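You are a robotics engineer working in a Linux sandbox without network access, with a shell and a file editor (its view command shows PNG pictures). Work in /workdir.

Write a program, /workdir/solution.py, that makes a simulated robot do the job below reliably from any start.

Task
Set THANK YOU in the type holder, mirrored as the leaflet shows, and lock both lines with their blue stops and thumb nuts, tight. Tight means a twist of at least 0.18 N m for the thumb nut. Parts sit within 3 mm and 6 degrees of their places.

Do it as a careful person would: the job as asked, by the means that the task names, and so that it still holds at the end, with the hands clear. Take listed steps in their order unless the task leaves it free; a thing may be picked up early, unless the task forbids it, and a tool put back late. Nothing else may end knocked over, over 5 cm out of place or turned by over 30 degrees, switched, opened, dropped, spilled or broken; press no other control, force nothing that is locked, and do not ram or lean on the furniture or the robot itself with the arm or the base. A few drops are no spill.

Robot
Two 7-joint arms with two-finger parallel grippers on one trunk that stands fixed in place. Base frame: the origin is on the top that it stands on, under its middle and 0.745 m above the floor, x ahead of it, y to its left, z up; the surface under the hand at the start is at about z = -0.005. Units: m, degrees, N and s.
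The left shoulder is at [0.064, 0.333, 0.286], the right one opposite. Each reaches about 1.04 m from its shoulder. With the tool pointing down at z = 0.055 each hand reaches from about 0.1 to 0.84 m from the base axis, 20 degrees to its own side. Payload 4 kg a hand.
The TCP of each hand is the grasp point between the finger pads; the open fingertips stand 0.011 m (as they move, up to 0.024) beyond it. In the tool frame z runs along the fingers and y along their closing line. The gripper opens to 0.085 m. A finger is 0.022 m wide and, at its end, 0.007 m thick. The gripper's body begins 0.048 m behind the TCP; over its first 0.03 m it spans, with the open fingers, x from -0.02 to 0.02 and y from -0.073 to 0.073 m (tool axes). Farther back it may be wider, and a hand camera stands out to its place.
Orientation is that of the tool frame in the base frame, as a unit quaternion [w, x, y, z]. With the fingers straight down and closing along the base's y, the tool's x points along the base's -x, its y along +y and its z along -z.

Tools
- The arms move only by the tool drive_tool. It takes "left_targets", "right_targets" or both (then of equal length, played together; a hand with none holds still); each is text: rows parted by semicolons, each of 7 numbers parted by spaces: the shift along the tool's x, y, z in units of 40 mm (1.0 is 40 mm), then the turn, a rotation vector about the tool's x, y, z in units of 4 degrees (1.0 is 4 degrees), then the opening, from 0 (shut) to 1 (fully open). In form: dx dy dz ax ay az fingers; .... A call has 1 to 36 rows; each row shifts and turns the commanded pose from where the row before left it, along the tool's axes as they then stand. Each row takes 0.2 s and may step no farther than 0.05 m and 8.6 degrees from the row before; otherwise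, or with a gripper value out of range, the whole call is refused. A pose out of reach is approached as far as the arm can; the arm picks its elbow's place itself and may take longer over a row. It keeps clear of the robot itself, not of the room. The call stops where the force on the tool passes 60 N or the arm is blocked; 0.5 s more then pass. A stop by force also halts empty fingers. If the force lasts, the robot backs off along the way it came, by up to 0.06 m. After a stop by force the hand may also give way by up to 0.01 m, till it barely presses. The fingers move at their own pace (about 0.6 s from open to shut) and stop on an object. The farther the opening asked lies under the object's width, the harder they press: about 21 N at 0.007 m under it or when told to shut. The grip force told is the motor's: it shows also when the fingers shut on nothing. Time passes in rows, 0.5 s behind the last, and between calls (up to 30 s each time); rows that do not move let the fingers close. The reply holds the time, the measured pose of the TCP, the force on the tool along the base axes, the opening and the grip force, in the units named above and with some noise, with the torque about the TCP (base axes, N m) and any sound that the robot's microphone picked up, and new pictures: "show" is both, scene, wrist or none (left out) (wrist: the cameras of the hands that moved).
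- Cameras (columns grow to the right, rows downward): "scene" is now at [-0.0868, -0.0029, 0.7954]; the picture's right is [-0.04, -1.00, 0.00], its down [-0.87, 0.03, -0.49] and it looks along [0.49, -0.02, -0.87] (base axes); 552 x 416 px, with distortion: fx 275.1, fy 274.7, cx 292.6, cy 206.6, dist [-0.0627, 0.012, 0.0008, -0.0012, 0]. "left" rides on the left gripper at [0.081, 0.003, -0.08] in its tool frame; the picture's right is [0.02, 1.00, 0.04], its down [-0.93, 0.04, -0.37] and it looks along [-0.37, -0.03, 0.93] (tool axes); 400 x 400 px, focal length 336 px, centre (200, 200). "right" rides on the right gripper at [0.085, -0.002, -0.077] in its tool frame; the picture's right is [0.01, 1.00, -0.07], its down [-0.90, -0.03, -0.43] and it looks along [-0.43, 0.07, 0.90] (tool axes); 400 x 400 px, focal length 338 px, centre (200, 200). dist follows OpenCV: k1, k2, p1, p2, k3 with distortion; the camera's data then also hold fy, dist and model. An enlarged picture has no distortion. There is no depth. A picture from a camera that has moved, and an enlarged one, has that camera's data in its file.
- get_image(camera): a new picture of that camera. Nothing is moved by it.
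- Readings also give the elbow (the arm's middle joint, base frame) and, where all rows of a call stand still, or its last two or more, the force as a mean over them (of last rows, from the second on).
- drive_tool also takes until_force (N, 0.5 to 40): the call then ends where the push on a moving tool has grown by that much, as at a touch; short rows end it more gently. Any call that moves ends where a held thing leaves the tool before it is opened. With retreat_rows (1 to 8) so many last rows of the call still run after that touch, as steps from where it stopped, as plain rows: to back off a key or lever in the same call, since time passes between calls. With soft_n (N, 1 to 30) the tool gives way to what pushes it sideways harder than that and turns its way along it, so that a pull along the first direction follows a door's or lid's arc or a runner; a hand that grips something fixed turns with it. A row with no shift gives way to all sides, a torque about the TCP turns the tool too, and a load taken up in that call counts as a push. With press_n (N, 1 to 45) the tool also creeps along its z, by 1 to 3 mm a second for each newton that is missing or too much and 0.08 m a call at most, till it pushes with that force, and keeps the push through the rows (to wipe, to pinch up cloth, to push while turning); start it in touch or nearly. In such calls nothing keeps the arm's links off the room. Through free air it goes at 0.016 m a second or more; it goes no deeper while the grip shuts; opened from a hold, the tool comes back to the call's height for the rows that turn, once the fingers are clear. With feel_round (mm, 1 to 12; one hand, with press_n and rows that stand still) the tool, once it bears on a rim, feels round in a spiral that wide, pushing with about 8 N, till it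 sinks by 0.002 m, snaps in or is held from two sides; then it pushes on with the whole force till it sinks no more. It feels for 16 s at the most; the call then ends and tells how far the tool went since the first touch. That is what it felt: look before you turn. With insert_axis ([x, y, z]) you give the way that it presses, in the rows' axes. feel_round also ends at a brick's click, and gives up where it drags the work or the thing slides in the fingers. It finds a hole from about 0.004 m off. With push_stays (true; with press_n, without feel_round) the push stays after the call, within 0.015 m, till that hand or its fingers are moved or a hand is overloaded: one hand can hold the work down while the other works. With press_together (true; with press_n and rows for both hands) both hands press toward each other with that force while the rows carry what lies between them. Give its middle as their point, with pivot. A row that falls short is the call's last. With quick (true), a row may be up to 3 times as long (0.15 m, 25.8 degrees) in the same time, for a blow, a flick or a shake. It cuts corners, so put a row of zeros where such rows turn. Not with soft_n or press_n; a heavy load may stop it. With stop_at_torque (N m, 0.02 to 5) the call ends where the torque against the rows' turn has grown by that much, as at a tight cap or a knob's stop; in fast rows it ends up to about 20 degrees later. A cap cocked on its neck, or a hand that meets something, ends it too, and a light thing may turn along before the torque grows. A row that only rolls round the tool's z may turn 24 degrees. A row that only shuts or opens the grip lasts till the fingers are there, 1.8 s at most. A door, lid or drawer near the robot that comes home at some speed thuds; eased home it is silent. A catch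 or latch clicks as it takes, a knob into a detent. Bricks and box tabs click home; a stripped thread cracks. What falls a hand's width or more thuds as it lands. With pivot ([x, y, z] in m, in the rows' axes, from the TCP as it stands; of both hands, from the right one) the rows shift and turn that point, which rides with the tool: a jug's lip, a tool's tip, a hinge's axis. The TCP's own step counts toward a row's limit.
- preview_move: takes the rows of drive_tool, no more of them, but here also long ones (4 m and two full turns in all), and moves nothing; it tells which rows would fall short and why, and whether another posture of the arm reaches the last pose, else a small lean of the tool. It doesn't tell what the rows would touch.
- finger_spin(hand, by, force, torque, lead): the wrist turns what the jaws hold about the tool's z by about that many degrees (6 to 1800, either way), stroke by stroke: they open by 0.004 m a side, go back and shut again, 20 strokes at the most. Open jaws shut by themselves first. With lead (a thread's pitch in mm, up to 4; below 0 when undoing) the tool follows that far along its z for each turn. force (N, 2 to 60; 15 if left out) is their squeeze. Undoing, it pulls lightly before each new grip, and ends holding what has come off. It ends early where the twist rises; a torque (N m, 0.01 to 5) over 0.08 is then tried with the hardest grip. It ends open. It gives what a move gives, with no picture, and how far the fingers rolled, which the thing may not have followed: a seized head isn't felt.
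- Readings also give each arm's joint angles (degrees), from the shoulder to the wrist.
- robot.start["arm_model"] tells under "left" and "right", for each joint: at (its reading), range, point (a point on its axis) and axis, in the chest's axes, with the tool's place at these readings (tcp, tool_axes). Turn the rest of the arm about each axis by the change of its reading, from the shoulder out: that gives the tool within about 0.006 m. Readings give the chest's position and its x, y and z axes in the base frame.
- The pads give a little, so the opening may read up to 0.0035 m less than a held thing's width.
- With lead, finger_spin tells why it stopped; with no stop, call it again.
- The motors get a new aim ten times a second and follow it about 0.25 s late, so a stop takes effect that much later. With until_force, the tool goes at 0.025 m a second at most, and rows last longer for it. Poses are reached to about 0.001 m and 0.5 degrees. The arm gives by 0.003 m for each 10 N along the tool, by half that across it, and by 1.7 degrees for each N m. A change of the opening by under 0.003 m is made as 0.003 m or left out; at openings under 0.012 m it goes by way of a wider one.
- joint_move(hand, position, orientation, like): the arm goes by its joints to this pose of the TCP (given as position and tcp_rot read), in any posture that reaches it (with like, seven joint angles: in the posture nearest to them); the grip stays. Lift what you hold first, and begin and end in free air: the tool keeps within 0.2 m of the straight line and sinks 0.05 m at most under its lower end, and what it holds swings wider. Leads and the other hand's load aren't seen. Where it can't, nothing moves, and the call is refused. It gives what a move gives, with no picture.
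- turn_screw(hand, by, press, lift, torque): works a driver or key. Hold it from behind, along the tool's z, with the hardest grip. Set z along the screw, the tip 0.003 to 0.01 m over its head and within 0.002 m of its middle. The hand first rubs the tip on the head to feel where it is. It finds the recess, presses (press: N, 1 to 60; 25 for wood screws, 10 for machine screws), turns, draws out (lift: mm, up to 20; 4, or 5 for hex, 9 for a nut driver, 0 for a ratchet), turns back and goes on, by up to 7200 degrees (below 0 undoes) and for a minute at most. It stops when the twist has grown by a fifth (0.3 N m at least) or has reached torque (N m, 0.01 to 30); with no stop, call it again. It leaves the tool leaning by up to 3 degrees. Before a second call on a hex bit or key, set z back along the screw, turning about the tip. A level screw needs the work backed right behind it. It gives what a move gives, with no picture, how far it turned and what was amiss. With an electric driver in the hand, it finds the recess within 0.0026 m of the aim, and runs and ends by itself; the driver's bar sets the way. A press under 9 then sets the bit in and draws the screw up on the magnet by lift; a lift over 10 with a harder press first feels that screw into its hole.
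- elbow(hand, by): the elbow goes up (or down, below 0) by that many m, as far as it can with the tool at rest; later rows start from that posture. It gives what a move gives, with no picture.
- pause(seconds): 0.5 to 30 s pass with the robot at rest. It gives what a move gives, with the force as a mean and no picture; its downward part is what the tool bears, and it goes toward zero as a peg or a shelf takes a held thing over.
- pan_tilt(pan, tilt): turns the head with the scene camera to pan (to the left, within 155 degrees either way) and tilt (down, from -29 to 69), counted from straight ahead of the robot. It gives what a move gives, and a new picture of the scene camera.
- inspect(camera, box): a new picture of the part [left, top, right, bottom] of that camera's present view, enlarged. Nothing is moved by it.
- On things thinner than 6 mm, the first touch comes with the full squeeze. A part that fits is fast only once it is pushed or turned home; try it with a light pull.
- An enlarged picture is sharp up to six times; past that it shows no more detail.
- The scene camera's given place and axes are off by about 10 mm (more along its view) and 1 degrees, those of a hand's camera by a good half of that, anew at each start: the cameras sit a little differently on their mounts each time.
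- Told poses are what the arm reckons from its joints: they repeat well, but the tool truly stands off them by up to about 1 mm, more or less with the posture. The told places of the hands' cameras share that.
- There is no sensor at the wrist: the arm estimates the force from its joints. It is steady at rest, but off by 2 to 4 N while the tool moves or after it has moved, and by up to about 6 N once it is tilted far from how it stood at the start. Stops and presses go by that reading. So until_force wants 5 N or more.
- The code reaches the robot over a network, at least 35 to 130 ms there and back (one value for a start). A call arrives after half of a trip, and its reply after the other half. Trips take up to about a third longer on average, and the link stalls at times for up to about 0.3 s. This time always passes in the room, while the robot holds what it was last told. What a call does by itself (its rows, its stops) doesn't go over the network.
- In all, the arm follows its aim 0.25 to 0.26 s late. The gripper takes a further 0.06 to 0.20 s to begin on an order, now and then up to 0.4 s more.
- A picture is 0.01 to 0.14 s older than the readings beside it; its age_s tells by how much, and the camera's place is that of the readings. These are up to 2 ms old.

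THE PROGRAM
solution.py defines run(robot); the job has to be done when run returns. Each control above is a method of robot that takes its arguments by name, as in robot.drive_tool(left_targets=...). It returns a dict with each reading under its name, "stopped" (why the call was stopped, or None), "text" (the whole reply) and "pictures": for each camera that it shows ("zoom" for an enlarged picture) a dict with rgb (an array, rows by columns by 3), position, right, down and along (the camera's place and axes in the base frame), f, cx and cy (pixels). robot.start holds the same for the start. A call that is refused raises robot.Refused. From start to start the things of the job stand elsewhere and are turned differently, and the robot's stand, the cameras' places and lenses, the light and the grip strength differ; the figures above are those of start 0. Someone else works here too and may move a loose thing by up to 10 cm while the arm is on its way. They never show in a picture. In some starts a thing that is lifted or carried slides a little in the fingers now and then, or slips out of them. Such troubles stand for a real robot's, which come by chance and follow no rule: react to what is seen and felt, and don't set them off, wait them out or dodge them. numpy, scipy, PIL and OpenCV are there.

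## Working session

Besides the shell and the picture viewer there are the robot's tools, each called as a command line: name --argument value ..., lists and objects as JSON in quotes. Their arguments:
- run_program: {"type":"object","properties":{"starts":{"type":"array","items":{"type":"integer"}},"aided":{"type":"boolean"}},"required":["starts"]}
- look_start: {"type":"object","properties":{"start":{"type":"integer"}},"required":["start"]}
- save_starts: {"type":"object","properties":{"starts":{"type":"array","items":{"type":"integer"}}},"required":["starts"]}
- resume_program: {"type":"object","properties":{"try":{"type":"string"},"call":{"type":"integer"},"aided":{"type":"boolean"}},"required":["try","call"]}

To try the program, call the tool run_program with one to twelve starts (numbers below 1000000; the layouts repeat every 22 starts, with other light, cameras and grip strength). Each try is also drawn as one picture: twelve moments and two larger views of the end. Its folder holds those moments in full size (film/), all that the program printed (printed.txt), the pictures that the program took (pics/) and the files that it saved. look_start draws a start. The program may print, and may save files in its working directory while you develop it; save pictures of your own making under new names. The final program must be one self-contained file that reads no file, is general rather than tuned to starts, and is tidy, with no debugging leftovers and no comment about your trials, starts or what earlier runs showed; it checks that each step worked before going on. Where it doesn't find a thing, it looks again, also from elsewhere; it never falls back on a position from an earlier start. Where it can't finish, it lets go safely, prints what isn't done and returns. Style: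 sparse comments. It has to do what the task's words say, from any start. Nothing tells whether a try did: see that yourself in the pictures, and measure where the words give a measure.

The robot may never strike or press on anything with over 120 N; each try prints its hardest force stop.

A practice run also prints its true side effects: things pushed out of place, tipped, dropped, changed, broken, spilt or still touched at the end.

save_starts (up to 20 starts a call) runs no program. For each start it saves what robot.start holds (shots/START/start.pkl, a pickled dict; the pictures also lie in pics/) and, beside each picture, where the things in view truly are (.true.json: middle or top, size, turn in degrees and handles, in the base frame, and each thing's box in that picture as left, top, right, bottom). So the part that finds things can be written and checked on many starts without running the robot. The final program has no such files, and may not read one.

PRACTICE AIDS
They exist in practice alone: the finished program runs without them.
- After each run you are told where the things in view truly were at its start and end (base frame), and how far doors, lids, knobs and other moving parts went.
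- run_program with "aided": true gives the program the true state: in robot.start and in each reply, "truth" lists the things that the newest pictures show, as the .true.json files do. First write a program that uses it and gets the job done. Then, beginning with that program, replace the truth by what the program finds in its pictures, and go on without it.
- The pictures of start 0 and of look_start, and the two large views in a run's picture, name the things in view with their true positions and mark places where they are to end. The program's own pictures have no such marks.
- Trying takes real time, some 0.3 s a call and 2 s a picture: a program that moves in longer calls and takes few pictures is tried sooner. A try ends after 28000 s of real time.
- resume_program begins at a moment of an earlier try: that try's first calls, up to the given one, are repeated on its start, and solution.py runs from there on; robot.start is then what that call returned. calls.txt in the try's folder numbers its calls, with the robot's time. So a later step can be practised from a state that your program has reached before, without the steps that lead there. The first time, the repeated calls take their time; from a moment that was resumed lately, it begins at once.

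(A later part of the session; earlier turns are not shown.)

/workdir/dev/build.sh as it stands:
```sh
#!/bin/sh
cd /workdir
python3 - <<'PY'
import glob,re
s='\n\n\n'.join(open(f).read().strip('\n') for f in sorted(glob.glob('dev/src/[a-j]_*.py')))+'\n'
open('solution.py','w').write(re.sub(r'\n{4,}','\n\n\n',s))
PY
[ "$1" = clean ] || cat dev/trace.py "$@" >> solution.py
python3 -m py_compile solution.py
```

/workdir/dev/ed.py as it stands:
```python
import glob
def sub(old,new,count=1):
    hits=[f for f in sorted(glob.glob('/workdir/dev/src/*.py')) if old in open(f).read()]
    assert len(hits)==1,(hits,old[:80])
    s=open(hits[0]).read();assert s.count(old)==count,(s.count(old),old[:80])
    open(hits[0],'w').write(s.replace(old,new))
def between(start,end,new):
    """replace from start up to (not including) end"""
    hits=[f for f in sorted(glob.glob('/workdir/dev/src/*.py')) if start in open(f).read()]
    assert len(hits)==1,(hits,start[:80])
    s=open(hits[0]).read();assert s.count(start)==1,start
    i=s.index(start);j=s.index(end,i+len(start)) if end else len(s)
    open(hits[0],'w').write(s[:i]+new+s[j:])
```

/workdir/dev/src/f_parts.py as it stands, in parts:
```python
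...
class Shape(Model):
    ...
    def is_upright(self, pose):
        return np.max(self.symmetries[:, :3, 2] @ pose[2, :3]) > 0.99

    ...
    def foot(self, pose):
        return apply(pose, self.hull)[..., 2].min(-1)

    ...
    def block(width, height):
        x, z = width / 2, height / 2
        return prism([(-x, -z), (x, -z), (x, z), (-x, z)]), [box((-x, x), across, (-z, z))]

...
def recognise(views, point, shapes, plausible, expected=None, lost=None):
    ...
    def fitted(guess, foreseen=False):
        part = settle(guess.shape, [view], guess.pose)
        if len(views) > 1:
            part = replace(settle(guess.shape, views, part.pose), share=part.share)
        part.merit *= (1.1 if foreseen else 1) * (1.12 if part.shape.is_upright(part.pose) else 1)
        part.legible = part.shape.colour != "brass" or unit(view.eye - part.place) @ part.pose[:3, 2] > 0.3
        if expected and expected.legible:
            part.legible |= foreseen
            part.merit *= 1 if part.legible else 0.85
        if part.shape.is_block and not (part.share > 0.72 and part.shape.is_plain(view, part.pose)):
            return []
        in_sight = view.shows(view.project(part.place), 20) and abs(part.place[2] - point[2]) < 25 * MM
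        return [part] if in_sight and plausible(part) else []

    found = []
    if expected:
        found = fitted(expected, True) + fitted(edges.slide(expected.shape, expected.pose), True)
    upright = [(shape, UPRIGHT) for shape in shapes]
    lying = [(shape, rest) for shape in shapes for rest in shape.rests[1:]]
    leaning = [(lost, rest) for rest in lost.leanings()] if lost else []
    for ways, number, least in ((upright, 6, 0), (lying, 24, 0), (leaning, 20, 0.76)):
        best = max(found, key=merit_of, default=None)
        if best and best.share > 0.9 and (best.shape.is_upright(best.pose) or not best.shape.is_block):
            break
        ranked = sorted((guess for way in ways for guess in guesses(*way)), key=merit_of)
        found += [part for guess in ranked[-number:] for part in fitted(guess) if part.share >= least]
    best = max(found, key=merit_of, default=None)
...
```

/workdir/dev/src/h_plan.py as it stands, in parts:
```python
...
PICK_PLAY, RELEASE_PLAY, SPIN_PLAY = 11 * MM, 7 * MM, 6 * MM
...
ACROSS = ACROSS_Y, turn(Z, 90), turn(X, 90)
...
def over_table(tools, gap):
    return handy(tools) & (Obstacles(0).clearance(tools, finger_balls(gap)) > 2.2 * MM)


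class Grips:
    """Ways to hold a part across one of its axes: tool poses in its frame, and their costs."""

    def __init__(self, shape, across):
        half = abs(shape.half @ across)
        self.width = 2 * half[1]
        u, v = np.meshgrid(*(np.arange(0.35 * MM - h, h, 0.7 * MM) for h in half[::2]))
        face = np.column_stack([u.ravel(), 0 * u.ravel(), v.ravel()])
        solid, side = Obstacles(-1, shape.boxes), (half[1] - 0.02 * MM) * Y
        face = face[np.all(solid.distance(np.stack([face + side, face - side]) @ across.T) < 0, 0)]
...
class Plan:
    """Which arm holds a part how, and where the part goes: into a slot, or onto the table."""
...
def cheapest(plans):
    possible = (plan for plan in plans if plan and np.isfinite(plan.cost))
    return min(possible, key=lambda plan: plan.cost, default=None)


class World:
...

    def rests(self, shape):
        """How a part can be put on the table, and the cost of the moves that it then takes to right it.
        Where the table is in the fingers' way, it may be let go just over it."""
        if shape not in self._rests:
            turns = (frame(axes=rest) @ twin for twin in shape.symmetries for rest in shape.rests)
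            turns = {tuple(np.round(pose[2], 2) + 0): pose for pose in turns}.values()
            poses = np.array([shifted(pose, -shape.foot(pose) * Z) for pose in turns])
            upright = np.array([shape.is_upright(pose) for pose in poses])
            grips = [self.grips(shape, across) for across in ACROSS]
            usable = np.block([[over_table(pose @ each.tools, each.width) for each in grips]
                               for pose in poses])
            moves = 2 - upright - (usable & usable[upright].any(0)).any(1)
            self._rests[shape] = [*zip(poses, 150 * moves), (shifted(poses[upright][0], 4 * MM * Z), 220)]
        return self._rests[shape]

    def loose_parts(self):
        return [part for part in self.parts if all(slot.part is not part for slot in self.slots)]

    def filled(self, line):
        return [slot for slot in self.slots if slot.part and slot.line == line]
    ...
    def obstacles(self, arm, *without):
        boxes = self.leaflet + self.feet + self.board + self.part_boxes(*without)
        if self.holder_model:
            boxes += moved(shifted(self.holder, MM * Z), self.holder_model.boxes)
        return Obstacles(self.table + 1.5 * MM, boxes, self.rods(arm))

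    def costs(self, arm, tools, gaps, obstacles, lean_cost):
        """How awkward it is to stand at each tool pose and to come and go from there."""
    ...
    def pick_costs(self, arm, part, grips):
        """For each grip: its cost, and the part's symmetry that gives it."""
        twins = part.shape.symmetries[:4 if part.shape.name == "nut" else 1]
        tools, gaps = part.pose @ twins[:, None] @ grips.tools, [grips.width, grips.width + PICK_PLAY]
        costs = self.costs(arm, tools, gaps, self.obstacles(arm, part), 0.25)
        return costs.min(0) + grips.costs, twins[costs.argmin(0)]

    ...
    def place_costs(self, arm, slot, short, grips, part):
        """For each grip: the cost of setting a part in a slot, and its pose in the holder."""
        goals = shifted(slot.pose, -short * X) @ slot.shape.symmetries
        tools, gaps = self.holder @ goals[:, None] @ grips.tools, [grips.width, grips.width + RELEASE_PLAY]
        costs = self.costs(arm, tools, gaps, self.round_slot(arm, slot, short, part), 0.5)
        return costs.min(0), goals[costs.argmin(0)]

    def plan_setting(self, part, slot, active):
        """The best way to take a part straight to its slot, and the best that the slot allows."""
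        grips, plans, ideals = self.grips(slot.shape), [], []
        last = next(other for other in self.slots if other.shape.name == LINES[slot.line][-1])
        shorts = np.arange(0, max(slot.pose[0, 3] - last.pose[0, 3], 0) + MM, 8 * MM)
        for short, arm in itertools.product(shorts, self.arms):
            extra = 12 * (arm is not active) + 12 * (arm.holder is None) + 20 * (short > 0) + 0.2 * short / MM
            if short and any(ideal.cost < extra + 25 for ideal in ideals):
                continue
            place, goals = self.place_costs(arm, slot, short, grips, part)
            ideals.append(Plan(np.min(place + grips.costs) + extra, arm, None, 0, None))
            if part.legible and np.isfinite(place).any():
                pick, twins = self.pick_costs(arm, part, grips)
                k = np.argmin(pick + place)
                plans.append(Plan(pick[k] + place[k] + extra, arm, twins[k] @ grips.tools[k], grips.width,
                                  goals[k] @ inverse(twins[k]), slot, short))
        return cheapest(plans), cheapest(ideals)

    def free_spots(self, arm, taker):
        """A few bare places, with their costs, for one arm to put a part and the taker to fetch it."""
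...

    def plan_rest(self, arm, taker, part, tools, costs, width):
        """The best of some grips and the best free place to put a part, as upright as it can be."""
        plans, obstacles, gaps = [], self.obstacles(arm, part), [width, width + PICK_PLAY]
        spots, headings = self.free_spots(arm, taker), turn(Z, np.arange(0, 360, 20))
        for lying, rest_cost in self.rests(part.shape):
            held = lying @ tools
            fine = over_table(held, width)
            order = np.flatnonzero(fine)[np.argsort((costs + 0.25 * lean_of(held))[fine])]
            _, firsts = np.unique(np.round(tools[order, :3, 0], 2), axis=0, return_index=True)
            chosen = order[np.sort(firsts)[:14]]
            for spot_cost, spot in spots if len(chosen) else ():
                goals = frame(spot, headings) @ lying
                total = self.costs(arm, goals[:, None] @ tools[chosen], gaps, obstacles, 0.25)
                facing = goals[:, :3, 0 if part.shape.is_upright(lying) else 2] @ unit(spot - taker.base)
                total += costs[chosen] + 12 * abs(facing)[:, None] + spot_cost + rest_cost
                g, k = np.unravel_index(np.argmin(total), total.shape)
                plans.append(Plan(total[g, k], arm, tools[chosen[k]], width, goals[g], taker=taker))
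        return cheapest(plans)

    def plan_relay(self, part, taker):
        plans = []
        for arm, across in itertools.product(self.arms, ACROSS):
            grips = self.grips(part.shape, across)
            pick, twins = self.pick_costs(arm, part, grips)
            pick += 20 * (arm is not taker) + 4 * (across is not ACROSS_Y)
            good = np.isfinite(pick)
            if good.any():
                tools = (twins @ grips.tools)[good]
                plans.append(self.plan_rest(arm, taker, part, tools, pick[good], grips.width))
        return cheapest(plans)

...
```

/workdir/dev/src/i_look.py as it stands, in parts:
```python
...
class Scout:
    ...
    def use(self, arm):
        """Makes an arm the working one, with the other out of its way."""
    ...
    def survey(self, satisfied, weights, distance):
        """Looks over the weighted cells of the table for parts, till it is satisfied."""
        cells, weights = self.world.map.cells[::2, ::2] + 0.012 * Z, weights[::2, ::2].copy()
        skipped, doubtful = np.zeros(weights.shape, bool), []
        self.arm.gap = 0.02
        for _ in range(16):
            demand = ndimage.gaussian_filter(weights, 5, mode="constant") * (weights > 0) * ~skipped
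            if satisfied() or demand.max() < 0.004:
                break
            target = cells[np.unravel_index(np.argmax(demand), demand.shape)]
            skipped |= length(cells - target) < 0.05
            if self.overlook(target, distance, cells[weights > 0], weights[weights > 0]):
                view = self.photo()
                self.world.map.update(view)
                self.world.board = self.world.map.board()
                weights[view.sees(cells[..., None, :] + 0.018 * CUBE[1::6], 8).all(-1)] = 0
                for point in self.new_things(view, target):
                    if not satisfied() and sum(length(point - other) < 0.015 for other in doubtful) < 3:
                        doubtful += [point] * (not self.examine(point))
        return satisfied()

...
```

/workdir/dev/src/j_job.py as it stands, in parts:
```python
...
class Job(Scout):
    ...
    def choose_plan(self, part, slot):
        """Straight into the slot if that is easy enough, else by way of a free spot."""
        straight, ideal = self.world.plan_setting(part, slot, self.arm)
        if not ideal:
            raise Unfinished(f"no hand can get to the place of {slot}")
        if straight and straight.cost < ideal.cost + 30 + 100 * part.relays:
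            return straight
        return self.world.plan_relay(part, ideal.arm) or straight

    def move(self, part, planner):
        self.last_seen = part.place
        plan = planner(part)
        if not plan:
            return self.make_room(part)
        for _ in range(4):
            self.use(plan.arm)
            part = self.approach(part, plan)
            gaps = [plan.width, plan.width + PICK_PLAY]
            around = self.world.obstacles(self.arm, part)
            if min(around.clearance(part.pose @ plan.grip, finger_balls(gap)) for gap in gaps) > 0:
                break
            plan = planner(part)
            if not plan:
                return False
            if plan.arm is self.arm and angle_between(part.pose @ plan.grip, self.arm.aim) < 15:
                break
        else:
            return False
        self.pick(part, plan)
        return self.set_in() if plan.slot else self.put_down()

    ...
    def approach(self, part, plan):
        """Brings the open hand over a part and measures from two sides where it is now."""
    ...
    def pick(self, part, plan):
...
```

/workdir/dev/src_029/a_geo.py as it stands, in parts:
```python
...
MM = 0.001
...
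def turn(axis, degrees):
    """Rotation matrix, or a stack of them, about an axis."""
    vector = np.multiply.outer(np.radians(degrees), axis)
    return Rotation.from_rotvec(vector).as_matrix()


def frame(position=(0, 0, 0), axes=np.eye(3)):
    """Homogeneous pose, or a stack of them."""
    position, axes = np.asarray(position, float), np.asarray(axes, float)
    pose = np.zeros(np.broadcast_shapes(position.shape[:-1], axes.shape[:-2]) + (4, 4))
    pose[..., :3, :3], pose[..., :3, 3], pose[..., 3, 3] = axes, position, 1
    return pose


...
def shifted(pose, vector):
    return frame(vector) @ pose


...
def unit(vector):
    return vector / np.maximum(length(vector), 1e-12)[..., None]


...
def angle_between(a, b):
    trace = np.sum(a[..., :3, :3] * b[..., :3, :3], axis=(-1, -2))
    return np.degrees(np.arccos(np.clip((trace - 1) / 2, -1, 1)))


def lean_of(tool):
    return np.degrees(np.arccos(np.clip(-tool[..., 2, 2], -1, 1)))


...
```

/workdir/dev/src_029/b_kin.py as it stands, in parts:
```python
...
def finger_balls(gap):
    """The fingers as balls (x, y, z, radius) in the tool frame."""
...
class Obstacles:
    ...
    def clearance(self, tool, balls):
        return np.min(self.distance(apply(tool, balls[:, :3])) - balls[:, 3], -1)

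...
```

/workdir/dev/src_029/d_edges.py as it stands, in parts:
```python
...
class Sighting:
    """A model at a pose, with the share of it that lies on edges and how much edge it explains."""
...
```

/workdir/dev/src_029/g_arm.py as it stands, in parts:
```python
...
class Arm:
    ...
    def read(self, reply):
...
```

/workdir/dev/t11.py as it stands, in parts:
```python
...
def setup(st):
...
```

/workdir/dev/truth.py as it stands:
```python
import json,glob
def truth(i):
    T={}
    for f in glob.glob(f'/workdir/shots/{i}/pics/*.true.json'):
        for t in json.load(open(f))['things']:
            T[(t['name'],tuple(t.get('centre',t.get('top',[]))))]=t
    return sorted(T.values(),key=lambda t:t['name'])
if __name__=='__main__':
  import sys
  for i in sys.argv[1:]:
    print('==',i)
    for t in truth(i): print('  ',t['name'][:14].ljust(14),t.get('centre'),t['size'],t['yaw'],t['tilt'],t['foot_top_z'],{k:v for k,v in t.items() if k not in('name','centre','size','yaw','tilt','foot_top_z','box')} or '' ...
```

```bash
cd /workdir && cat dev/t34.py; cat dev/t11.py | head -60
```

```text
exec(open('/workdir/dev/dv.py').read())
import time,re
start=pickle.load(open('shots/1/start.pkl','rb'));R=type('R',(),dict(start=start));J=Job(R);w=J.world
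w.scale=.9212;H=frame([.3144,-.4477,.0122],turn(Z,-47.8));w.holder=H;w.table=H[2,3]-BODY_HEIGHT*w.scale*MM
w.holder_model=holder_model(w.scale);w.shapes=make_shapes(w.scale);w.slots=make_slots(w.shapes,w.scale)
s=w.slots[0];s.part=Sighting(s.shape,H@s.pose);w.parts.append(s.part)
mid=apply(H,HOLDER_MIDDLE);w.map=TableMap(mid*[1,1,0]+w.table*Z);w.map.bare=length(w.map.cells-[.56,-.46,0])<.1
J.arm=J.arms[1];J.arm.holder=H
for a in J.arms: a.pose=a.park;a.elbow=elbow_up(a.base,a.pose)[1]
def f(p): return p and f"{p.shape.name[:5]} {np.round(p.place*1e3,1)} up{np.round(p.pose[2,:3],2)} s{p.share:.2f} m{p.merit:.0f}"
J.lost=w.slots[1].shape;print({n:len(s.leanings()) for n,s in w.shapes.items()})
views=[lv('89',n).behind(w.part_boxes()) for n in (119,121)];pt=apply(H,[-.02,0,.008]);t=time.time();best=None
for spot in pt+CUBE[1::3]*[.013,.026,0]@H[:3,:3].T:
    p=J.identify(views,spot);print(f(p),p and round(p.shape.rate(views,p.pose).share,2))
    if p and p.shape is J.lost: best=p
print(time.time()-t)
save('a',tile([overlay(v,best) for v in views],2));w.parts.append(best)
pl=J.choose_plan(best,w.slots[1]);print(pl.cost,pl.slot,pl.width,lean_of(best.pose@pl.grip),(best.pose@pl.grip)[2,1],pl.goal[2])
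w.parts.remove(best)
L=open(rd('89')+'/log.txt').read().splitlines()
C=[(int(m[1]),np.array(m[2].split(),float)) for l in L if (m:=re.search(r'identify\(\[view(\d+)\], \[([^\]]*)\].*= None',l))]
print(len(C))
for name in ('long spacing block','short spacing block','nut','T'):
    J.lost=w.shapes[name]
    print(name,[(n,f(p)) for n,q in C[::4] if (p:=J.identify([lv('89',n)],q,names=[name]))],flush=True)
exec(open('/workdir/dev/t5.py').read().split('def job')[0])
from truth import truth
def setup(st):
    start=pickle.load(open(f'shots/{st}/start.pkl','rb'));R=type('R',(),dict(start=start));arms=[Arm(R,'left'),Arm(R,'right')];w=World(arms)
    T={(t['name'],tuple(np.round(t['centre'][:2],2))):t for k in range(st,85,22) for t in truth(k)}
    for f in glob.glob(f'runs/00[89]_start{st}/data.pkl'): T.update({(t['name'],tuple(np.round(t['centre'][:2],2))):t for t in pickle.load(open(f,'rb'))['truth'].values()})
    T=list(T.values());L=[t for t in T if t['name']=='leaflet'];w.table=min(t['foot_top_z'][0] for t in T)
    w.scale=np.mean([t['size'][0]/.0465 for t in T if t['name']=='end stop'] or [.96]);H=spot_holder(View(start['pictures']['scene']),[0.25,0,0.012],0.7,0.004)[0][1];H[2,3]=w.table+.0183*w.scale
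    w.holder=H;w.holder_model=holder_model(w.scale);w.shapes=make_shapes(w.scale);w.slots=make_slots(w.shapes,w.scale)
    for l in L: w.leaflet+=leaflet_boxes(frame([*l['centre'][:2],w.table],turn(Z,l['yaw']))@frame([0,-l['size'][1]/2,0],turn(X,60)),l['size'][0])
    mid=apply(H,HOLDER_MIDDLE);w.map=TableMap(mid*[1,1,0]+w.table*Z);q=apply(inverse(H),w.map.cells)-HOLDER_MIDDLE;w.map.bare=(abs(q[...,0])<.45)&(q[...,1]>-.15)&(q[...,1]<.3)
    for t in T:
        n=nm(t['name'])
        if n in w.shapes and not any(length(p.place-t['centre'])<.015 for p in w.parts):
            ax=turn(Z,t['yaw'])@turn(Y,t['tilt'] if t['tilt']>45 else 0);sh=w.shapes[n];w.parts.append(Sighting(sh,frame([*t['centre'][:2],t['foot_top_z'][0]-sh.foot(frame(axes=ax))],ax)))
    for a in arms: a.pose=from_polar(a.base,[110*a.sign,.4,.45,0,0,0]);a.elbow=elbow_up(a.base,a.pose)[1]
    J=Job.__new__(Job);J.world=w;J.arm=min(arms,key=lambda a:abs(length(mid-a.base)-.42));J.arm.holder=H
    return J,w,H
def sim(st):
    J,w,H=setup(st);o=f'{st}:';t0=time.time();pl=None
    for slot in w.slots:
        c=[p for p in w.loose_parts() if p.shape is slot.shape];o+=' '+slot.shape.name[:2]
        if not c: p=Sighting(slot.shape,H);w.parts.append(p);o+='?'
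        else:
            p=c[0]
            for k in range(4):
                try: pl=J.choose_plan(p,slot)
                except Unfinished: o+='!!UNREACH';break
                if not pl: o+='!!NONE';break
                J.arm=pl.arm;pl.arm.holder=H;g=(H@pl.goal if pl.slot else pl.goal);a,b=lean_of(p.pose@pl.grip),lean_of(g@pl.grip)
                o+=('' if pl.slot else '~')+pl.arm.side[0]+(f'({a:.0f},{b:.0f})' if a+b>1 else '')
                w.parts.remove(p)
                if plan_route(pl.arm.base,shifted(p.pose@pl.grip,.04*Z),shifted(g@pl.grip,.05*Z),w.obstacles(pl.arm),pl.width) is None: o+='!!ROUTE'+str([np.round(to_polar(pl.arm.base,q)*[1,100,100,1,1,1]).astype(int).tolist() for q in (p.pose@pl.grip,g@pl.grip)]).replace(' ','')
                w.parts.append(p)
                if pl.slot: break
                p.pose=pl.goal;p.relays+=1
        slot.part=p;slot.short=pl.short if c and pl else 0;o+=f'-{slot.short*1e3:.0f}'*bool(slot.short)
        for q in w.filled(slot.line): q.short=min(q.short,slot.short);q.part.pose=H@q.present_pose()
        if slot.shape.name=='nut':
            pl=w.plan_strokes(slot,J.arm);o+=f'[{pl.arm.side[0]}{lean_of(pl.grip):.0f} {np.ptp(pl.sweep)} v{np.degrees(np.arccos(unit((pl.grip@pl.arm.mount())[:3,3])[2])):.0f}]' if pl else '!!SPIN'
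    return o+f' {time.time()-t0:.0f}s'
if __name__=='__main__':
    from multiprocessing import Pool
    for o in Pool(2).imap(sim,[int(a) for a in sys.argv[1:]] or range(22)): print(o,flush=True)
```

```bash
cd /workdir && cat dev/src/g_arm.py | sed -n 1,167p
```

```text
# ---------------------------------------------------------------- motion

CRUISE = 0.09
DETOURS = sorted(itertools.product((0, 0.03, 0.07, 0.12, 0.2, 0.28), (0, -0.06, 0.06, -0.14, 0.14, -0.25)),
                 key=lambda detour: detour[0] + abs(detour[1]))


class Setback(Exception):
    """A step did not work; it may be tried again."""


class Arm:
    """One arm, with the pose last commanded (aim) and its latest readings."""

    def __init__(self, robot, side):
        self.robot, self.side = robot, side
        self.sign = 1 if side == "left" else -1
        self.base = np.array(robot.start["arm_model"][side]["point"][0]) * [1, 1, 0]
        self.read(robot.start)
        self.aim, self.gap = self.pose, min(self.opening, FULL_GAP)
        picture = robot.start["pictures"].get(side) or robot.get_image(camera=side)["pictures"][side]
        self.lens = View(picture)
        self.told_mount = inverse(self.pose) @ self.lens.told
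        self.fix = np.eye(4)
        self.holder = None
        self.park = from_polar(self.base, [110 * self.sign, 0.4, TALLEST + 0.15, 0, 0, 0])
        self.working = False

    def read(self, reply):
        def reading(name):
            return np.array(reply[f"{self.side}_{name}"], float)

        axes = Rotation.from_quat(np.roll(reading("tcp_rot"), -1)).as_matrix()
        self.pose = frame(reading("position"), axes)
        self.joints, self.elbow = reading("joint angles"), reading("elbow")
        self.force, self.opening = reading("wrist_force"), float(reading("opening"))
        return reply

    def mount(self):
        return self.told_mount @ self.fix

    def rods(self):
        """Where this arm is in the other's way. The working arm is parked before the other moves."""
        tool = self.park if self.working else self.pose
        elbow = elbow_up(self.base, tool)[1] if self.working else self.elbow
        shoulder, wrist = self.base + SHOULDER_Z * Z, apply(tool, -HAND * Z)
        return [(shoulder, elbow, 0.062), (elbow, wrist, 0.06), (wrist, apply(tool, -0.04 * Z), 0.09)]

    def rows(self, poses, step, swing):
        """Rows that lead from the aim through the poses, and the pose after each row."""
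        rows, stations, here = [], [], self.aim
        for goal in poses:
            way = goal[:3, 3] - here[:3, 3]
            spin = Rotation.from_matrix(here[:3, :3].T @ goal[:3, :3]).as_rotvec()
            count = int(np.ceil(max(length(way) / step, np.degrees(length(spin)) / swing, 1)))
            for _ in range(count):
                shift = here[:3, :3].T @ way / count
                numbers = [*shift / 0.04, *np.degrees(spin) / count / 4, self.gap / FULL_GAP]
                rows.append(" ".join(f"{number:.5f}" for number in numbers))
                here = here @ nudge([*shift, *spin / count])
                stations.append(here)
        return rows, stations

    def drive(self, poses, step=0.035, swing=7.5, gap=None, touching=False, **options):
        """Drives through the poses, and tells if it stopped at a touch. In free air the arm is
        left to settle, and the next move is reckoned from where it then stands."""
        if gap is not None:
            self.gap = float(np.clip(gap, 0, FULL_GAP))
        rows, stations = self.rows([*poses] + [poses[-1]] * (0 if touching else 2), step, swing)
        for first in range(0, len(rows), 36):
            targets = {f"{self.side}_targets": ";".join(rows[first:first + 36])}
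            stopped = self.read(self.robot.drive_tool(**targets, **options))["stopped"]
            goal = stations[first:first + 36][-1]
            ended = first + 36 >= len(rows)
            miss = max(length((self.pose - goal)[:3, 3]) / (5 * MM), angle_between(self.pose, goal) / 2)
            short = miss > (1 if ended else 3)
            self.aim = self.pose if stopped or (short or ended) and not touching else goal
            if stopped and options:
                return True
            if stopped or short and not touching:
                raise Setback(stopped or f"the {self.side} arm fell short")
        return False

    def set_gap(self, gap):
        self.drive([self.aim] * 2, gap=gap, touching=True)

    def raise_elbow(self):
        if abs(self.joints[2]) > 20:
            rise = elbow_up(self.base, self.pose)[1][2] - self.elbow[2]
            if rise > 0.01:
                with suppress(self.robot.Refused):
                    self.read(self.robot.elbow(hand=self.side, by=rise))

    def take_posture(self, tool):
        """Goes by the joints to a pose, in the posture that the plans reckon with."""
        like = elbow_up(self.base, tool)[0] * [-self.sign, 1, 1, 1, self.sign, 1, self.sign]
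        orientation = np.roll(Rotation.from_matrix(tool[:3, :3]).as_quat(), 1)
        reply = self.read(self.robot.joint_move(hand=self.side, position=tool[:3, 3].tolist(),
                                                orientation=orientation.tolist(), like=like.tolist()))
        self.aim = self.pose if reply["stopped"] else tool

    def photo(self):
        picture = self.robot.get_image(camera=self.side)["pictures"][self.side]
        return View(picture, self.fix, hand_screens(self.pose, self.opening))

    def close_up(self, point, radius=0.045):
        """An enlarged picture of the ball of that radius round a point."""
        lens = self.lens
        lens.told = self.pose @ self.told_mount
        lens.correct(self.fix)
        half = int(np.clip(radius * lens.pixels_per_m(point), lens.width / 12 + 1, lens.width / 2))
        u, v = np.clip(lens.project(point), half, lens.width - half).astype(int).tolist()
        reply = self.robot.inspect(camera=self.side, box=[u - half, v - half, u + half, v + half])
        return View(reply["pictures"]["zoom"], self.fix, hand_screens(self.pose, self.opening))


def plan_route(base, start, goal, obstacles, gap, load=None):
    """The lowest clear way that rises from the start, swings round and sinks to the goal."""
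    ends = to_polar(base, np.stack([start, goal]))
    tips = finger_balls(gap) if load is None else np.concatenate([finger_balls(gap), load])
    low = ends[:, 2].min()
    if length((goal - start)[:2, 3]) > 0.06:
        low = max(low, obstacles.table + CRUISE * (obstacles.table < 0.1))

    def clearance(tools):
        return np.minimum(obstacles.arm_clearance(base, tools, gap), obstacles.clearance(tools, tips))

    def leg(a, b, bulge=0.0):
        change, way = b - a, length((from_polar(base, b) - from_polar(base, a))[:3, 3])
        sweep = max(abs(change[0]) + length(change[3:5]), abs(change[0] + change[5]))
        shares = np.linspace(0, 1, int(max(sweep / 7, way / 0.03)) + 2)[1:]
        polar = a + np.outer(shares, change)
        polar[:, 1] += bulge * np.sqrt(np.sin(np.pi * shares).clip(0))
        return list(polar) if change.any() else []

    def raised(height):
        return np.where(np.arange(6) == 2, np.maximum(ends, height), ends)

    def ways():
        for lift, bulge in DETOURS:
            up, down = raised(low + lift)
            yield leg(ends[0], up) + leg(up, down, bulge) + leg(down, ends[1])
        for lift, radius in itertools.product((0.1, 0.2, 0.33), (0.45, 0.3, 0.19)):
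            up, down = raised(low)
            upright = raised(low + lift)
            upright[:, [1, 3, 4, 5]] = radius, 0, 0, np.copysign(80, ends[:, 5].sum())
            yield sum(itertools.starmap(leg, itertools.pairwise([ends[0], up, *upright, down, ends[1]])), [])

    at_ends = clearance(np.stack([start, goal])).min() - 2 * MM
    for needed in (0.02, 0.006):
        for polar in ways():
            tools = from_polar(base, polar)
            flex = abs(elbow_up(base, tools)[0][:, 5])
            if flex.max() < 115 and clearance(tools).min() > min(needed, at_ends):
                return [*tools[:-1], goal]
    return None


def viewpoints(arm, target, distance):
    """Tool poses of many headings and leans from which the hand's camera looks at a point."""
    leans = [np.eye(3)] + [turn(turn(Z, side) @ X, lean)
                           for lean in (14, 28, 42) for side in range(0, 360, 45)]
    headings = pointing_down(bearing(target - arm.base) + np.arange(-140, 141, 20))
    axes = (np.array(leans)[:, None] @ headings).reshape(-1, 3, 3)
    return frame(target - axes @ apply(arm.mount(), distance * unit(Z - 0.08 * Y)), axes)
```

```bash
cd /workdir && cp -r dev/src dev/src_030 && cat > dev/e.py <<'EOF'
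from ed import *
sub("for _ in range(16):\n            try:", "for _ in range(28):\n            try:")
sub('''        if expected and expected.legible:
            part.legible |= foreseen
            part.merit *= 1 if part.legible else 0.85
''','''        if expected:
            part.legible |= foreseen and expected.legible
            part.merit *= 1 if part.legible or foreseen else 0.85
''')
between("        for _ in range(4):\n            self.use(plan.arm)","        else:\n            return False\n        self.pick",'''        for graze in np.arange(4) * 0.5 * MM:
            self.use(plan.arm)
            part = self.approach(part, plan)
            gaps = [plan.width, plan.width + PICK_PLAY]
            around = self.world.obstacles(self.arm, part)
            if min(around.clearance(part.pose @ plan.grip, finger_balls(gap)) for gap in gaps) > -graze:
                break
            other = planner(part)
            plan = other or plan
            if other and plan.arm is self.arm and angle_between(part.pose @ plan.grip, self.arm.aim) < 15:
                break
''')
between("    def rests(self, shape):","    def loose_parts",'''    def rests(self, shape):
        """How a part can be put on the table, the cost of the moves that it then takes to right it, and
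        some grips for the first. Where the table is in the fingers' way, it may be let go just over it."""
        if shape not in self._rests:
            turns = (frame(axes=rest) @ twin for twin in shape.symmetries for rest in shape.rests)
            turns = {tuple(np.round(pose[2], 2) + 0): pose for pose in turns}.values()
            poses = np.array([shifted(pose, -shape.foot(pose) * Z) for pose in turns])
            upright = np.array([shape.is_upright(pose) for pose in poses])
            grips = [self.grips(shape, across) for across in ACROSS]
            usable = np.block([[over_table(pose @ each.tools, each.width) for each in grips]
                               for pose in poses])
            moves = 2 - upright - (usable & usable[upright].any(0)).any(1)
            tools = np.concatenate([each.tools for each in grips])
            onward = [tools[fit & usable[moves < count].any(0)] for fit, count in zip(usable, moves)]
            self._rests[shape] = [*zip(poses, 150 * moves, (some[::len(some) // 30 + 1] for some in onward)),
                                  (shifted(poses[upright][0], 4 * MM * Z), 220, [])]
        return self._rests[shape]

''')
sub("for lying, rest_cost in self.rests(part.shape):","for lying, rest_cost, onward in self.rests(part.shape):")
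sub('''                g, k = np.unravel_index(np.argmin(total), total.shape)
''','''                if len(onward):
                    fetch = self.costs(taker, goals[:, None] @ onward, gaps, self.obstacles(taker, part), 0)
                    total += np.minimum(fetch.min(1, keepdims=True), 160)
                g, k = np.unravel_index(np.argmin(total), total.shape)
''')
EOF
python3 dev/e.py && dev/build.sh && cat dev/t5.py | head -20; cat dev/dv.py | head -30; grep -m1 'calibrate =' runs/030_start2/log.txt; grep -m2 'note_leaflet' runs/030_start2/log.txt
```

```text
exec(open('/workdir/dev/dv.py').read())
import time
def overlay(v,f,size=None,col=(255,0,0)):
    im=v.rgb.copy()
    for f in (f if isinstance(f,list) else [f]):
      if f:
        for q in v.project(apply(f.pose,f.shape.strokes[f.shape.facing(v,f.pose),0])): cv2.circle(im,tuple(np.rint(q).astype(int)),1,col,-1)
    return im if size is None else cv2.resize(im,(size,size),interpolation=cv2.INTER_AREA)
def nm(n): return n[7].upper() if 'letter' in n else {'end stop':'stop','thumb nut':'nut'}.get(n,n)
def job(f):
    D=pickle.load(open(f,'rb'));fix,H,s,P=pickle.load(open(f.replace('data','cal'),'rb'));S=make_shapes(s);tab=H[2,3]-15.9*MM*s;out=[]
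    for k,p in D['zoom']:
        t=D['truth'][k];v=View(p,fix);c=np.array(t['centre']);t0=time.time()
        r=recognise(v,v.at_height(c+np.random.uniform(-.006,.006,3)*[1,1,0],tab+.012),S.values());dt=time.time()-t0
        ok=r is not None and r.shape.name==nm(t['name'])
        txt=f"{f.split('start')[1].split('/')[0]} {nm(t['name'])[:6]} t{t['tilt']}>"+(f"{r.shape.name[:6]} {r.share:.2f} m{r.merit:.0f} t{np.degrees(np.arccos(r.pose[2,2].clip(-1,1))):.0f} z{(r.shape.foot(r.pose)-t['foot_top_z'][0])/MM:.0f}" if r else 'None')
        good=ok and r.share>0.7 and abs(np.degrees(np.arccos(r.pose[2,2].clip(-1,1)))-t['tilt'])<3 and abs(r.shape.foot(r.pose)-t['foot_top_z'][0])<.007 and t['tilt']==0
        im=overlay(v,r)[67:333,67:333].copy();cv2.putText(im,txt,(2,14),0,.45,(255,255,255),1)
        out.append((good,r.share if r else 0,im,txt,dt))
    return out
import glob,json,os,sys,pickle
for f in sorted(glob.glob('/workdir/dev/src/[a-y]_*.py')): exec(compile(open(f).read(),f,'exec'))
np.set_printoptions(suppress=True,precision=4,linewidth=170)
def loadpic(f):
    d=json.load(open(f[:-4]+'.json'));d['rgb']=cv2.imread(f)[:,:,::-1].copy();return d
def lastrun(start=None):
    return sorted(glob.glob('/workdir/runs/*'+('' if start is None else '_start%d'%start)))[-1]
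def save(name,rgb): cv2.imwrite('/workdir/dev/'+name+'.png',np.ascontiguousarray(rgb[:,:,::-1]))
def tile(ims,cols):
    h=max(i.shape[0] for i in ims);w=max(i.shape[1] for i in ims)
    ims=[np.pad(i,((0,h-i.shape[0]),(0,w-i.shape[1]),(0,0))) for i in ims]
    while len(ims)%cols: ims.append(ims[0]*0)
    return np.vstack([np.hstack(ims[i:i+cols]) for i in range(0,len(ims),cols)])
def asview(d):
    v=View.__new__(View);v.__dict__.update(d);v._tones={};return v
def rd(run): 
    return run if '/' in str(run) else sorted(glob.glob('/workdir/runs/*_start%s'%run))[-1]
def lv(run,n):
    d=pickle.load(open(f'{rd(run)}/v{n:04d}.pkl','rb'));d['rgb']=cv2.imdecode(d.pop('png'),1);return asview(d)
def overlay(v,f,size=None,col=(255,0,0),k=1):
    im=cv2.resize(v.rgb,None,fx=k,fy=k,interpolation=cv2.INTER_CUBIC)
    for f in (f if isinstance(f,list) else [f]):
      if f:
        P=apply(f.pose,f.shape.strokes[f.shape.facing(v,f.pose),0])
        for q in v.project(P[v.sees(P)]): cv2.circle(im,tuple(np.rint((q+.5)*k-.5).astype(int)),1,col,-1)
    return im if size is None else cv2.resize(im,(size,size),interpolation=cv2.INTER_AREA)
def label(im,t):
    im=np.ascontiguousarray(im).copy();cv2.putText(im,str(t),(2,14),0,.45,(0,0,0),3);cv2.putText(im,str(t),(2,14),0,.45,(255,255,255),1);return im
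def ps(p): return f"{np.round(p[:3,3]*1e3,1)} {np.round(Rotation.from_matrix(p[:3,:3]).as_rotvec(degrees=True),2)}"
[  29     73s] < calibrate = 1.002 fix[10.1  1.6 -5.4] [-0.02 -0.06 -0.9 ] holder pose[ 396.4 -411.    11.5]h-43.8l0.0 (9.6s)
[  17     44s]   note_leaflet([view13, view15, view17], 0, 0.02) = [pose[ 492.8 -243.     0. ]h-48.0l60.0, 0.402]  
[  29     73s] note_leaflet([view13, view15, view17], -0.006863, 0.003) = [pose[ 491.5 -254.6   -6.9]h-47.0l60.0, 0.414]  
```

```bash
cd /workdir && diff -r dev/src_030 dev/src | grep -c '^[<>]' && cat > dev/t35.py <<'EOF'
# offline: righting a part from every rest, several layouts
exec(open('/workdir/dev/t11.py').read().split('def sim')[0])
def sim(st):
    o=f'{st}:';t0=time.time()
    for idx,rest in ((4,1),(4,2),(4,4),(4,5),(10,1),(10,4),(1,1)):
        J,w,H=setup(st);slot=w.slots[idx];rng=np.random.default_rng(st+idx+rest)
        w.parts=[p for p in w.parts if p.shape is not slot.shape]
        for s in w.slots[:idx]:
            w.parts=[p for p in w.parts if p.shape is not s.shape];s.part=Sighting(s.shape,H@s.pose);w.parts.append(s.part)
        spot=w.free_spots(J.arm,J.arm)[0][1];ax=turn(Z,rng.uniform(0,360))@slot.shape.rests[rest]
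        p=Sighting(slot.shape,frame(spot-slot.shape.foot(frame(axes=ax))*Z,ax));w.parts.append(p);o+=f' {slot.shape.name[:2]}{rest}:'
        for k in range(6):
            pl=J.choose_plan(p,slot)
            if not pl: o+='NONE';break
            J.arm=pl.arm;pl.arm.holder=H
            if pl.slot: o+='ok';break
            o+=f'{pl.arm.side[0]}{pl.cost:.0f},';p.pose=pl.goal;p.relays+=1
        else: o+='LOOP'
    return o+f' {time.time()-t0:.0f}s'
from multiprocessing import Pool
for o in Pool(2).imap(sim,[int(a) for a in sys.argv[1:]]): print(o,flush=True)
EOF
timeout 560 python3 dev/t35.py 2 3 6 7 11 15 16 0
```

```text
33
2: A1:l88,ok A2:r69,ok A4:r90,ok A5:r212,r56,ok st1:r162,ok st4:r314,r313,r314,r313,r314,r313,LOOP lo1:r67,ok 97s
3: A1:r79,ok A2:r167,r62,ok A4:r65,ok A5:r216,r67,ok st1:r231,r163,r62,ok st4:r322,r313,r317,r313,r315,r313,LOOP lo1:r94,ok 112s
6: A1:r71,r22,r23,r22,r23,r22,LOOP A2:r79,ok A4:r175,r70,r23,r22,r23,r22,LOOP A5:r226,r80,r22,r22,r22,r22,LOOP st1:r330,r264,r68,ok st4:r329,r325,r327,r325,r327,r325,LOOP lo1:r81,ok 459s
7: A1:r69,ok A2:r74,ok A4:r69,ok A5:r214,r162,r65,ok st1:r223,r64,ok st4:r317,r313,r314,r313,r314,r313,LOOP lo1:r74,ok 104s
11: A1:r83,ok A2:r61,ok A4:r61,ok A5:r207,r61,ok st1:r224,r164,r61,ok st4:r315,r314,r315,r314,r315,r314,LOOP lo1:r66,ok 93s
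15: A1:r67,ok A2:r170,r65,ok A4:r64,ok A5:r216,r67,ok st1:r237,r57,ok st4:r323,r315,r319,r317,r317,r317,LOOP lo1:r70,ok 86s
16: A1:r61,ok A2:r63,ok A4:r70,ok A5:r214,r62,ok st1:r228,r164,r65,ok st4:r314,r313,r314,r313,r314,r313,LOOP lo1:r74,ok 101s
```

```bash
cd /workdir && cat > dev/t36.py <<'EOF'
exec(open('/workdir/dev/t11.py').read().split('def sim')[0])
J,w,H=setup(2)
for n in ('stop','A','H','nut','short spacing block','long spacing block'):
    print(n,[(np.round(p[2,:3],2).tolist(),int(c),len(o)) for p,c,o in w.rests(w.shapes[n])])
sh=w.shapes['stop'];poses=[r[0] for r in w.rests(sh)]
grips=[w.grips(sh,a) for a in ACROSS]
U=np.block([[over_table(p@g.tools,g.width) for g in grips] for p in poses]).astype(int);print(U@U.T)
J,w,H=setup(6);idx=4;slot=w.slots[idx]
w.parts=[p for p in w.parts if p.shape is not slot.shape]
for s in w.slots[:idx]:
    w.parts=[p for p in w.parts if p.shape is not s.shape];s.part=Sighting(s.shape,H@s.pose);w.parts.append(s.part)
print(ps(H),w.free_spots(J.arm,J.arm))
spot=w.free_spots(J.arm,J.arm)[0][1];p=Sighting(slot.shape,frame(spot+slot.shape.half*Z));w.parts.append(p)
for k in range(3):
    a,b=w.plan_setting(p,slot,J.arm);print(a and a.cost,b.cost,b.arm.side)
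    g=w.grips(slot.shape)
    for short in (0,.008,.016,.024,.032):
        pc,_=w.place_costs(b.arm,slot,short,g,p);ok=np.isfinite(pc);print(' ',short,sorted(set(np.round(np.degrees(np.arctan2(g.tools[ok,0,2],-g.tools[ok,2,2]))).tolist())),ok.sum())
    pl=J.choose_plan(p,slot);print(pl.cost,ps(pl.goal));p.pose=pl.goal
    pk,_=w.pick_costs(b.arm,p,g);ok=np.isfinite(pk);print('  pick',sorted(set(np.round(np.degrees(np.arctan2(g.tools[ok,0,2],-g.tools[ok,2,2]))).tolist())))
EOF
timeout 560 python3 dev/t36.py
```

```text
stop [([0.0, 0.0, 1.0], 0, 0), ([0.0, 1.0, 0.0], 150, 2), ([-1.0, 0.0, 0.0], 150, 26), ([0.0, -1.0, 0.0], 150, 2), ([0.33, 0.0, -0.95], 300, 28), ([0.0, 0.0, 1.0], 220, 0)]
A [([0.0, 0.0, 1.0], 0, 0), ([0.0, 1.0, 0.0], 150, 30), ([-1.0, 0.0, 0.0], 150, 30), ([0.0, -1.0, 0.0], 150, 30), ([1.0, 0.0, 0.0], 150, 30), ([0.0, 0.0, -1.0], 300, 30), ([0.0, 0.0, 1.0], 220, 0)]
H [([0.0, 0.0, 1.0], 0, 0), ([0.0, 1.0, 0.0], 150, 30), ([-1.0, 0.0, 0.0], 150, 28), ([0.0, -0.0, -1.0], 300, 30), ([0.0, -1.0, 0.0], 150, 30), ([1.0, 0.0, 0.0], 150, 28), ([0.0, 0.0, 1.0], 220, 0)]
nut [([0.0, 0.0, 1.0], 0, 0), ([-1.0, 0.0, 0.0], 300, 0), ([-0.71, 0.71, 0.0], 300, 0), ([-0.0, 1.0, 0.0], 300, 0), ([0.71, 0.71, 0.0], 300, 0), ([1.0, 0.0, 0.0], 300, 0), ([0.71, -0.71, 0.0], 300, 0), ([0.0, -1.0, 0.0], 300, 0), ([-0.71, -0.71, 0.0], 300, 0), ([0.0, 0.0, 1.0], 220, 0)]
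short spacing block [([0.0, 0.0, 1.0], 0, 0), ([-0.0, 1.0, -0.0], 150, 29), ([-1.0, 0.0, -0.0], 150, 20), ([0.0, -1.0, -0.0], 150, 29), ([1.0, 0.0, -0.0], 150, 16), ([-0.0, 0.0, -1.0], 0, 0), ([0.0, 0.0, 1.0], 220, 0)]
long spacing block [([0.0, 0.0, 1.0], 0, 0), ([-0.0, 1.0, -0.0], 150, 29), ([-1.0, 0.0, -0.0], 150, 30), ([0.0, -1.0, -0.0], 150, 29), ([1.0, 0.0, -0.0], 150, 30), ([-0.0, 0.0, -1.0], 0, 0), ([0.0, 0.0, 1.0], 220, 0)]
[[2456    2  128    2    0 2456]
 [   2 7396  130    0    0   74]
 [ 128  130 6856  130  272  548]
 [   2    0  130 7396    0   74]
 [   0    0  272    0 3902    0]
 [2456   74  548   74    0 5304]]
[125.7 318.6  10.7] [ 0.  0. 96.] [(np.float64(10.476830099870437), array([ 0.144,  0.02 , -0.007])), (np.float64(12.990040927886941), array([ 0.224, -0.01 , -0.007])), (np.float64(15.198550887015251), array([ 0.054,  0.1  , -0.007]))]
None 59.39446488593117 right
  0 [40.0, 50.0, 60.0] 106
  0.008 [30.0, 40.0, 50.0, 60.0] 194
  0.016 [30.0, 40.0, 50.0, 60.0] 277
  0.024 [30.0, 40.0, 50.0, 60.0] 329
  0.032 [30.0, 40.0, 50.0, 60.0] 362
25.033699854303006 [224.  -10.    3.6] [  0.   0. -20.]
  pick [-60.0, -50.0, -40.0, -30.0, -20.0, -10.0, 0.0, 10.0, 20.0]
None 59.39446488593117 right
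  0 [40.0, 50.0, 60.0] 106
  0.008 [30.0, 40.0, 50.0, 60.0] 194
  0.016 [30.0, 40.0, 50.0, 60.0] 277
  0.024 [30.0, 40.0, 50.0, 60.0] 329
  0.032 [30.0, 40.0, 50.0, 60.0] 362
21.516565527629542 [134.   30.    3.6] [  0.   0. -20.]
  pick [-60.0, -50.0, -40.0, -30.0, -20.0, -10.0, 0.0]
None 59.39446488593117 right
  0 [40.0, 50.0, 60.0] 106
  0.008 [30.0, 40.0, 50.0, 60.0] 194
  0.016 [30.0, 40.0, 50.0, 60.0] 277
  0.024 [30.0, 40.0, 50.0, 60.0] 329
  0.032 [30.0, 40.0, 50.0, 60.0] 362
23.372421843316673 [224.  -10.    3.6] [  0.   0. -20.]
  pick [-60.0, -50.0, -40.0, -30.0, -20.0, -10.0, 0.0, 10.0, 20.0]
```

```bash
cd /workdir && cat > dev/e.py <<'EOF'
from ed import *
sub('''class Grips:
''','''def variety(tools, costs):
    """Which grip is the cheapest for each way that the tool can point, the best first."""
    order = np.argsort(costs)[:np.isfinite(costs).sum()]
    _, firsts = np.unique(np.round(tools[order, :3, :3], 2).reshape(-1, 9), axis=0, return_index=True)
    return order[np.sort(firsts)]


class Grips:
''')
between("            tools = np.concatenate([each.tools for each in grips])\n            onward","        return self._rests[shape]",'''            tools, costs = map(np.concatenate, zip(*((each.tools, each.costs) for each in grips)))
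            onward = [tools[variety(tools, np.where(fit & usable[moves < count].any(0), costs, np.inf))]
                      for fit, count in zip(usable, moves)]
            self._rests[shape] = [*zip(poses, 150 * moves, onward), (shifted(poses[0], 4 * MM * Z), 220, [])]
''')
between("    def plan_rest(self","    def plan_relay",'''    def plan_rest(self, arm, taker, part, tools, costs, width, wanted=()):
        """The best of some grips and the best free place to put a part: as upright as it can be, and so
        that the taker can go on with it, in the end by one of the wanted grips."""
        plans, obstacles, gaps = [], self.obstacles(arm, part), [width, width + PICK_PLAY]
        spots, headings = self.free_spots(arm, taker), turn(Z, np.arange(0, 360, 20))
        for lying, rest_cost, onward in self.rests(part.shape):
            held, upright = lying @ tools, part.shape.is_upright(lying)
            chosen = variety(tools, np.where(over_table(held, width), costs + 0.25 * lean_of(held), np.inf))[:14]
            onward = wanted if upright else onward
            for spot_cost, spot in spots if len(chosen) else ():
                goals = frame(spot, headings) @ lying
                later = np.full(len(goals), float(rest_cost))
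                if len(onward):
                    fetch = self.costs(taker, goals[:, None] @ onward, gaps, self.obstacles(taker, part), 0)
                    later += np.minimum(fetch.min(1), 160)
                later *= 1 + part.relays / 2
                later += spot_cost + 12 * abs(goals[:, :3, 0 if upright else 2] @ unit(spot - taker.base))
                total = self.costs(arm, goals[:, None] @ tools[chosen], gaps, obstacles, 0.25)
                total += costs[chosen] + later[:, None]
                g, k = np.unravel_index(np.argmin(total), total.shape)
                plans.append(Plan(total[g, k], arm, tools[chosen[k]], width, goals[g], taker=taker))
        return cheapest(plans)

''')
sub("def plan_relay(self, part, taker):","def plan_relay(self, part, taker, wanted=()):")
sub("self.plan_rest(arm, taker, part, tools, pick[good], grips.width))","self.plan_rest(arm, taker, part, tools, pick[good], grips.width, wanted))")
sub('''            ideals.append(Plan(np.min(place + grips.costs) + extra, arm, None, 0, None))
''','''            allowed = grips.tools[variety(grips.tools, place + grips.costs)]
            ideals.append(Plan(np.min(place + grips.costs) + extra, arm, allowed, grips.width, slot.pose))
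''')
sub('''"""The best way to take a part straight to its slot, and the best that the slot allows."""''','''"""The best way to take a part straight to its slot, and the best arm and grips that the slot allows."""''')
sub("self.world.plan_relay(part, ideal.arm) or straight","self.world.plan_relay(part, ideal.arm, ideal.grip) or straight")
EOF
python3 dev/e.py && timeout 570 python3 dev/t35.py 2 6 3 11
```

```text
2: A1:l88,ok A2:r69,ok A4:r90,ok A5:r214,r64,ok st1:r162,ok st4:r317,r468,r620,r771,r923,r1073,LOOP lo1:r67,ok 98s
6: A1:r77,ok A2:r80,ok A4:r176,l137,ok A5:r226,r249,r74,ok st1:r330,l340,l64,ok st4:r333,r481,r635,r786,r940,r1090,LOOP lo1:r81,ok 253s
3: A1:r79,ok A2:r168,r62,ok A4:r65,ok A5:r217,r67,ok st1:r231,r237,r58,ok st4:r325,r468,r623,r772,r925,r1075,LOOP lo1:r94,ok 113s
11: A1:r83,ok A2:r61,ok A4:r61,ok A5:r209,r61,ok st1:r224,r242,r61,ok st4:r319,r470,r623,r774,r927,r1078,LOOP lo1:r66,ok 89s
```

```bash
cd /workdir && cat > dev/t36.py <<'EOF'
exec(open('/workdir/dev/t11.py').read().split('def sim')[0])
J,w,H=setup(2)
sh=w.shapes['stop'];poses=[r[0] for r in w.rests(sh)]
spot=w.free_spots(J.arm,J.arm)[0][1]
for a in ACROSS:
    g=w.grips(sh,a)
    for i,j in ((4,2),(2,0),(1,2),(1,0),(1,5),(2,5)):
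        m=over_table(poses[i]@g.tools,g.width)&over_table(poses[j]@g.tools,g.width)
        if m.any():
            hs=frame(spot,turn(Z,np.arange(0,360,20)))
            c=[w.costs(J.arm,(hs@poses[q])[:,None]@g.tools[m],[g.width,g.width+PICK_PLAY],w.obstacles(J.arm),.25) for q in (i,j)]
            print(round(g.width*1e3),i,j,m.sum(),sorted(set(zip(np.round(lean_of(poses[i]@g.tools[m])).tolist(),np.round(lean_of(poses[j]@g.tools[m])).tolist()))),'gc',g.costs[m].min().round(),[int(np.isfinite(x).any(1).sum()) for x in c],(c[0].min(0)+c[1].min(0)+g.costs[m]).min())
EOF
timeout 560 python3 dev/t36.py
```

```text
22 4 2 272 [(49.0, 60.0), (59.0, 50.0)] gc 10.0 [9, 9] 95.53250431239393
22 2 0 128 [(30.0, 60.0), (40.0, 50.0), (50.0, 40.0), (60.0, 30.0)] gc 7.0 [14, 15] 48.942008412261195
22 2 5 548 [(30.0, 60.0), (40.0, 50.0), (50.0, 40.0), (60.0, 30.0)] gc 7.0 [15, 15] 44.45369981532653
47 1 0 2 [(30.0, 60.0)] gc 102.0 [14, 6] 147.47813268590883
47 1 5 74 [(30.0, 60.0), (40.0, 50.0), (50.0, 40.0), (60.0, 30.0)] gc 18.0 [14, 14] 62.41667306847621
19 1 2 130 [(30.0, 60.0), (40.0, 50.0), (50.0, 40.0), (60.0, 30.0)] gc 15.0 [15, 14] 57.13666645899538
```

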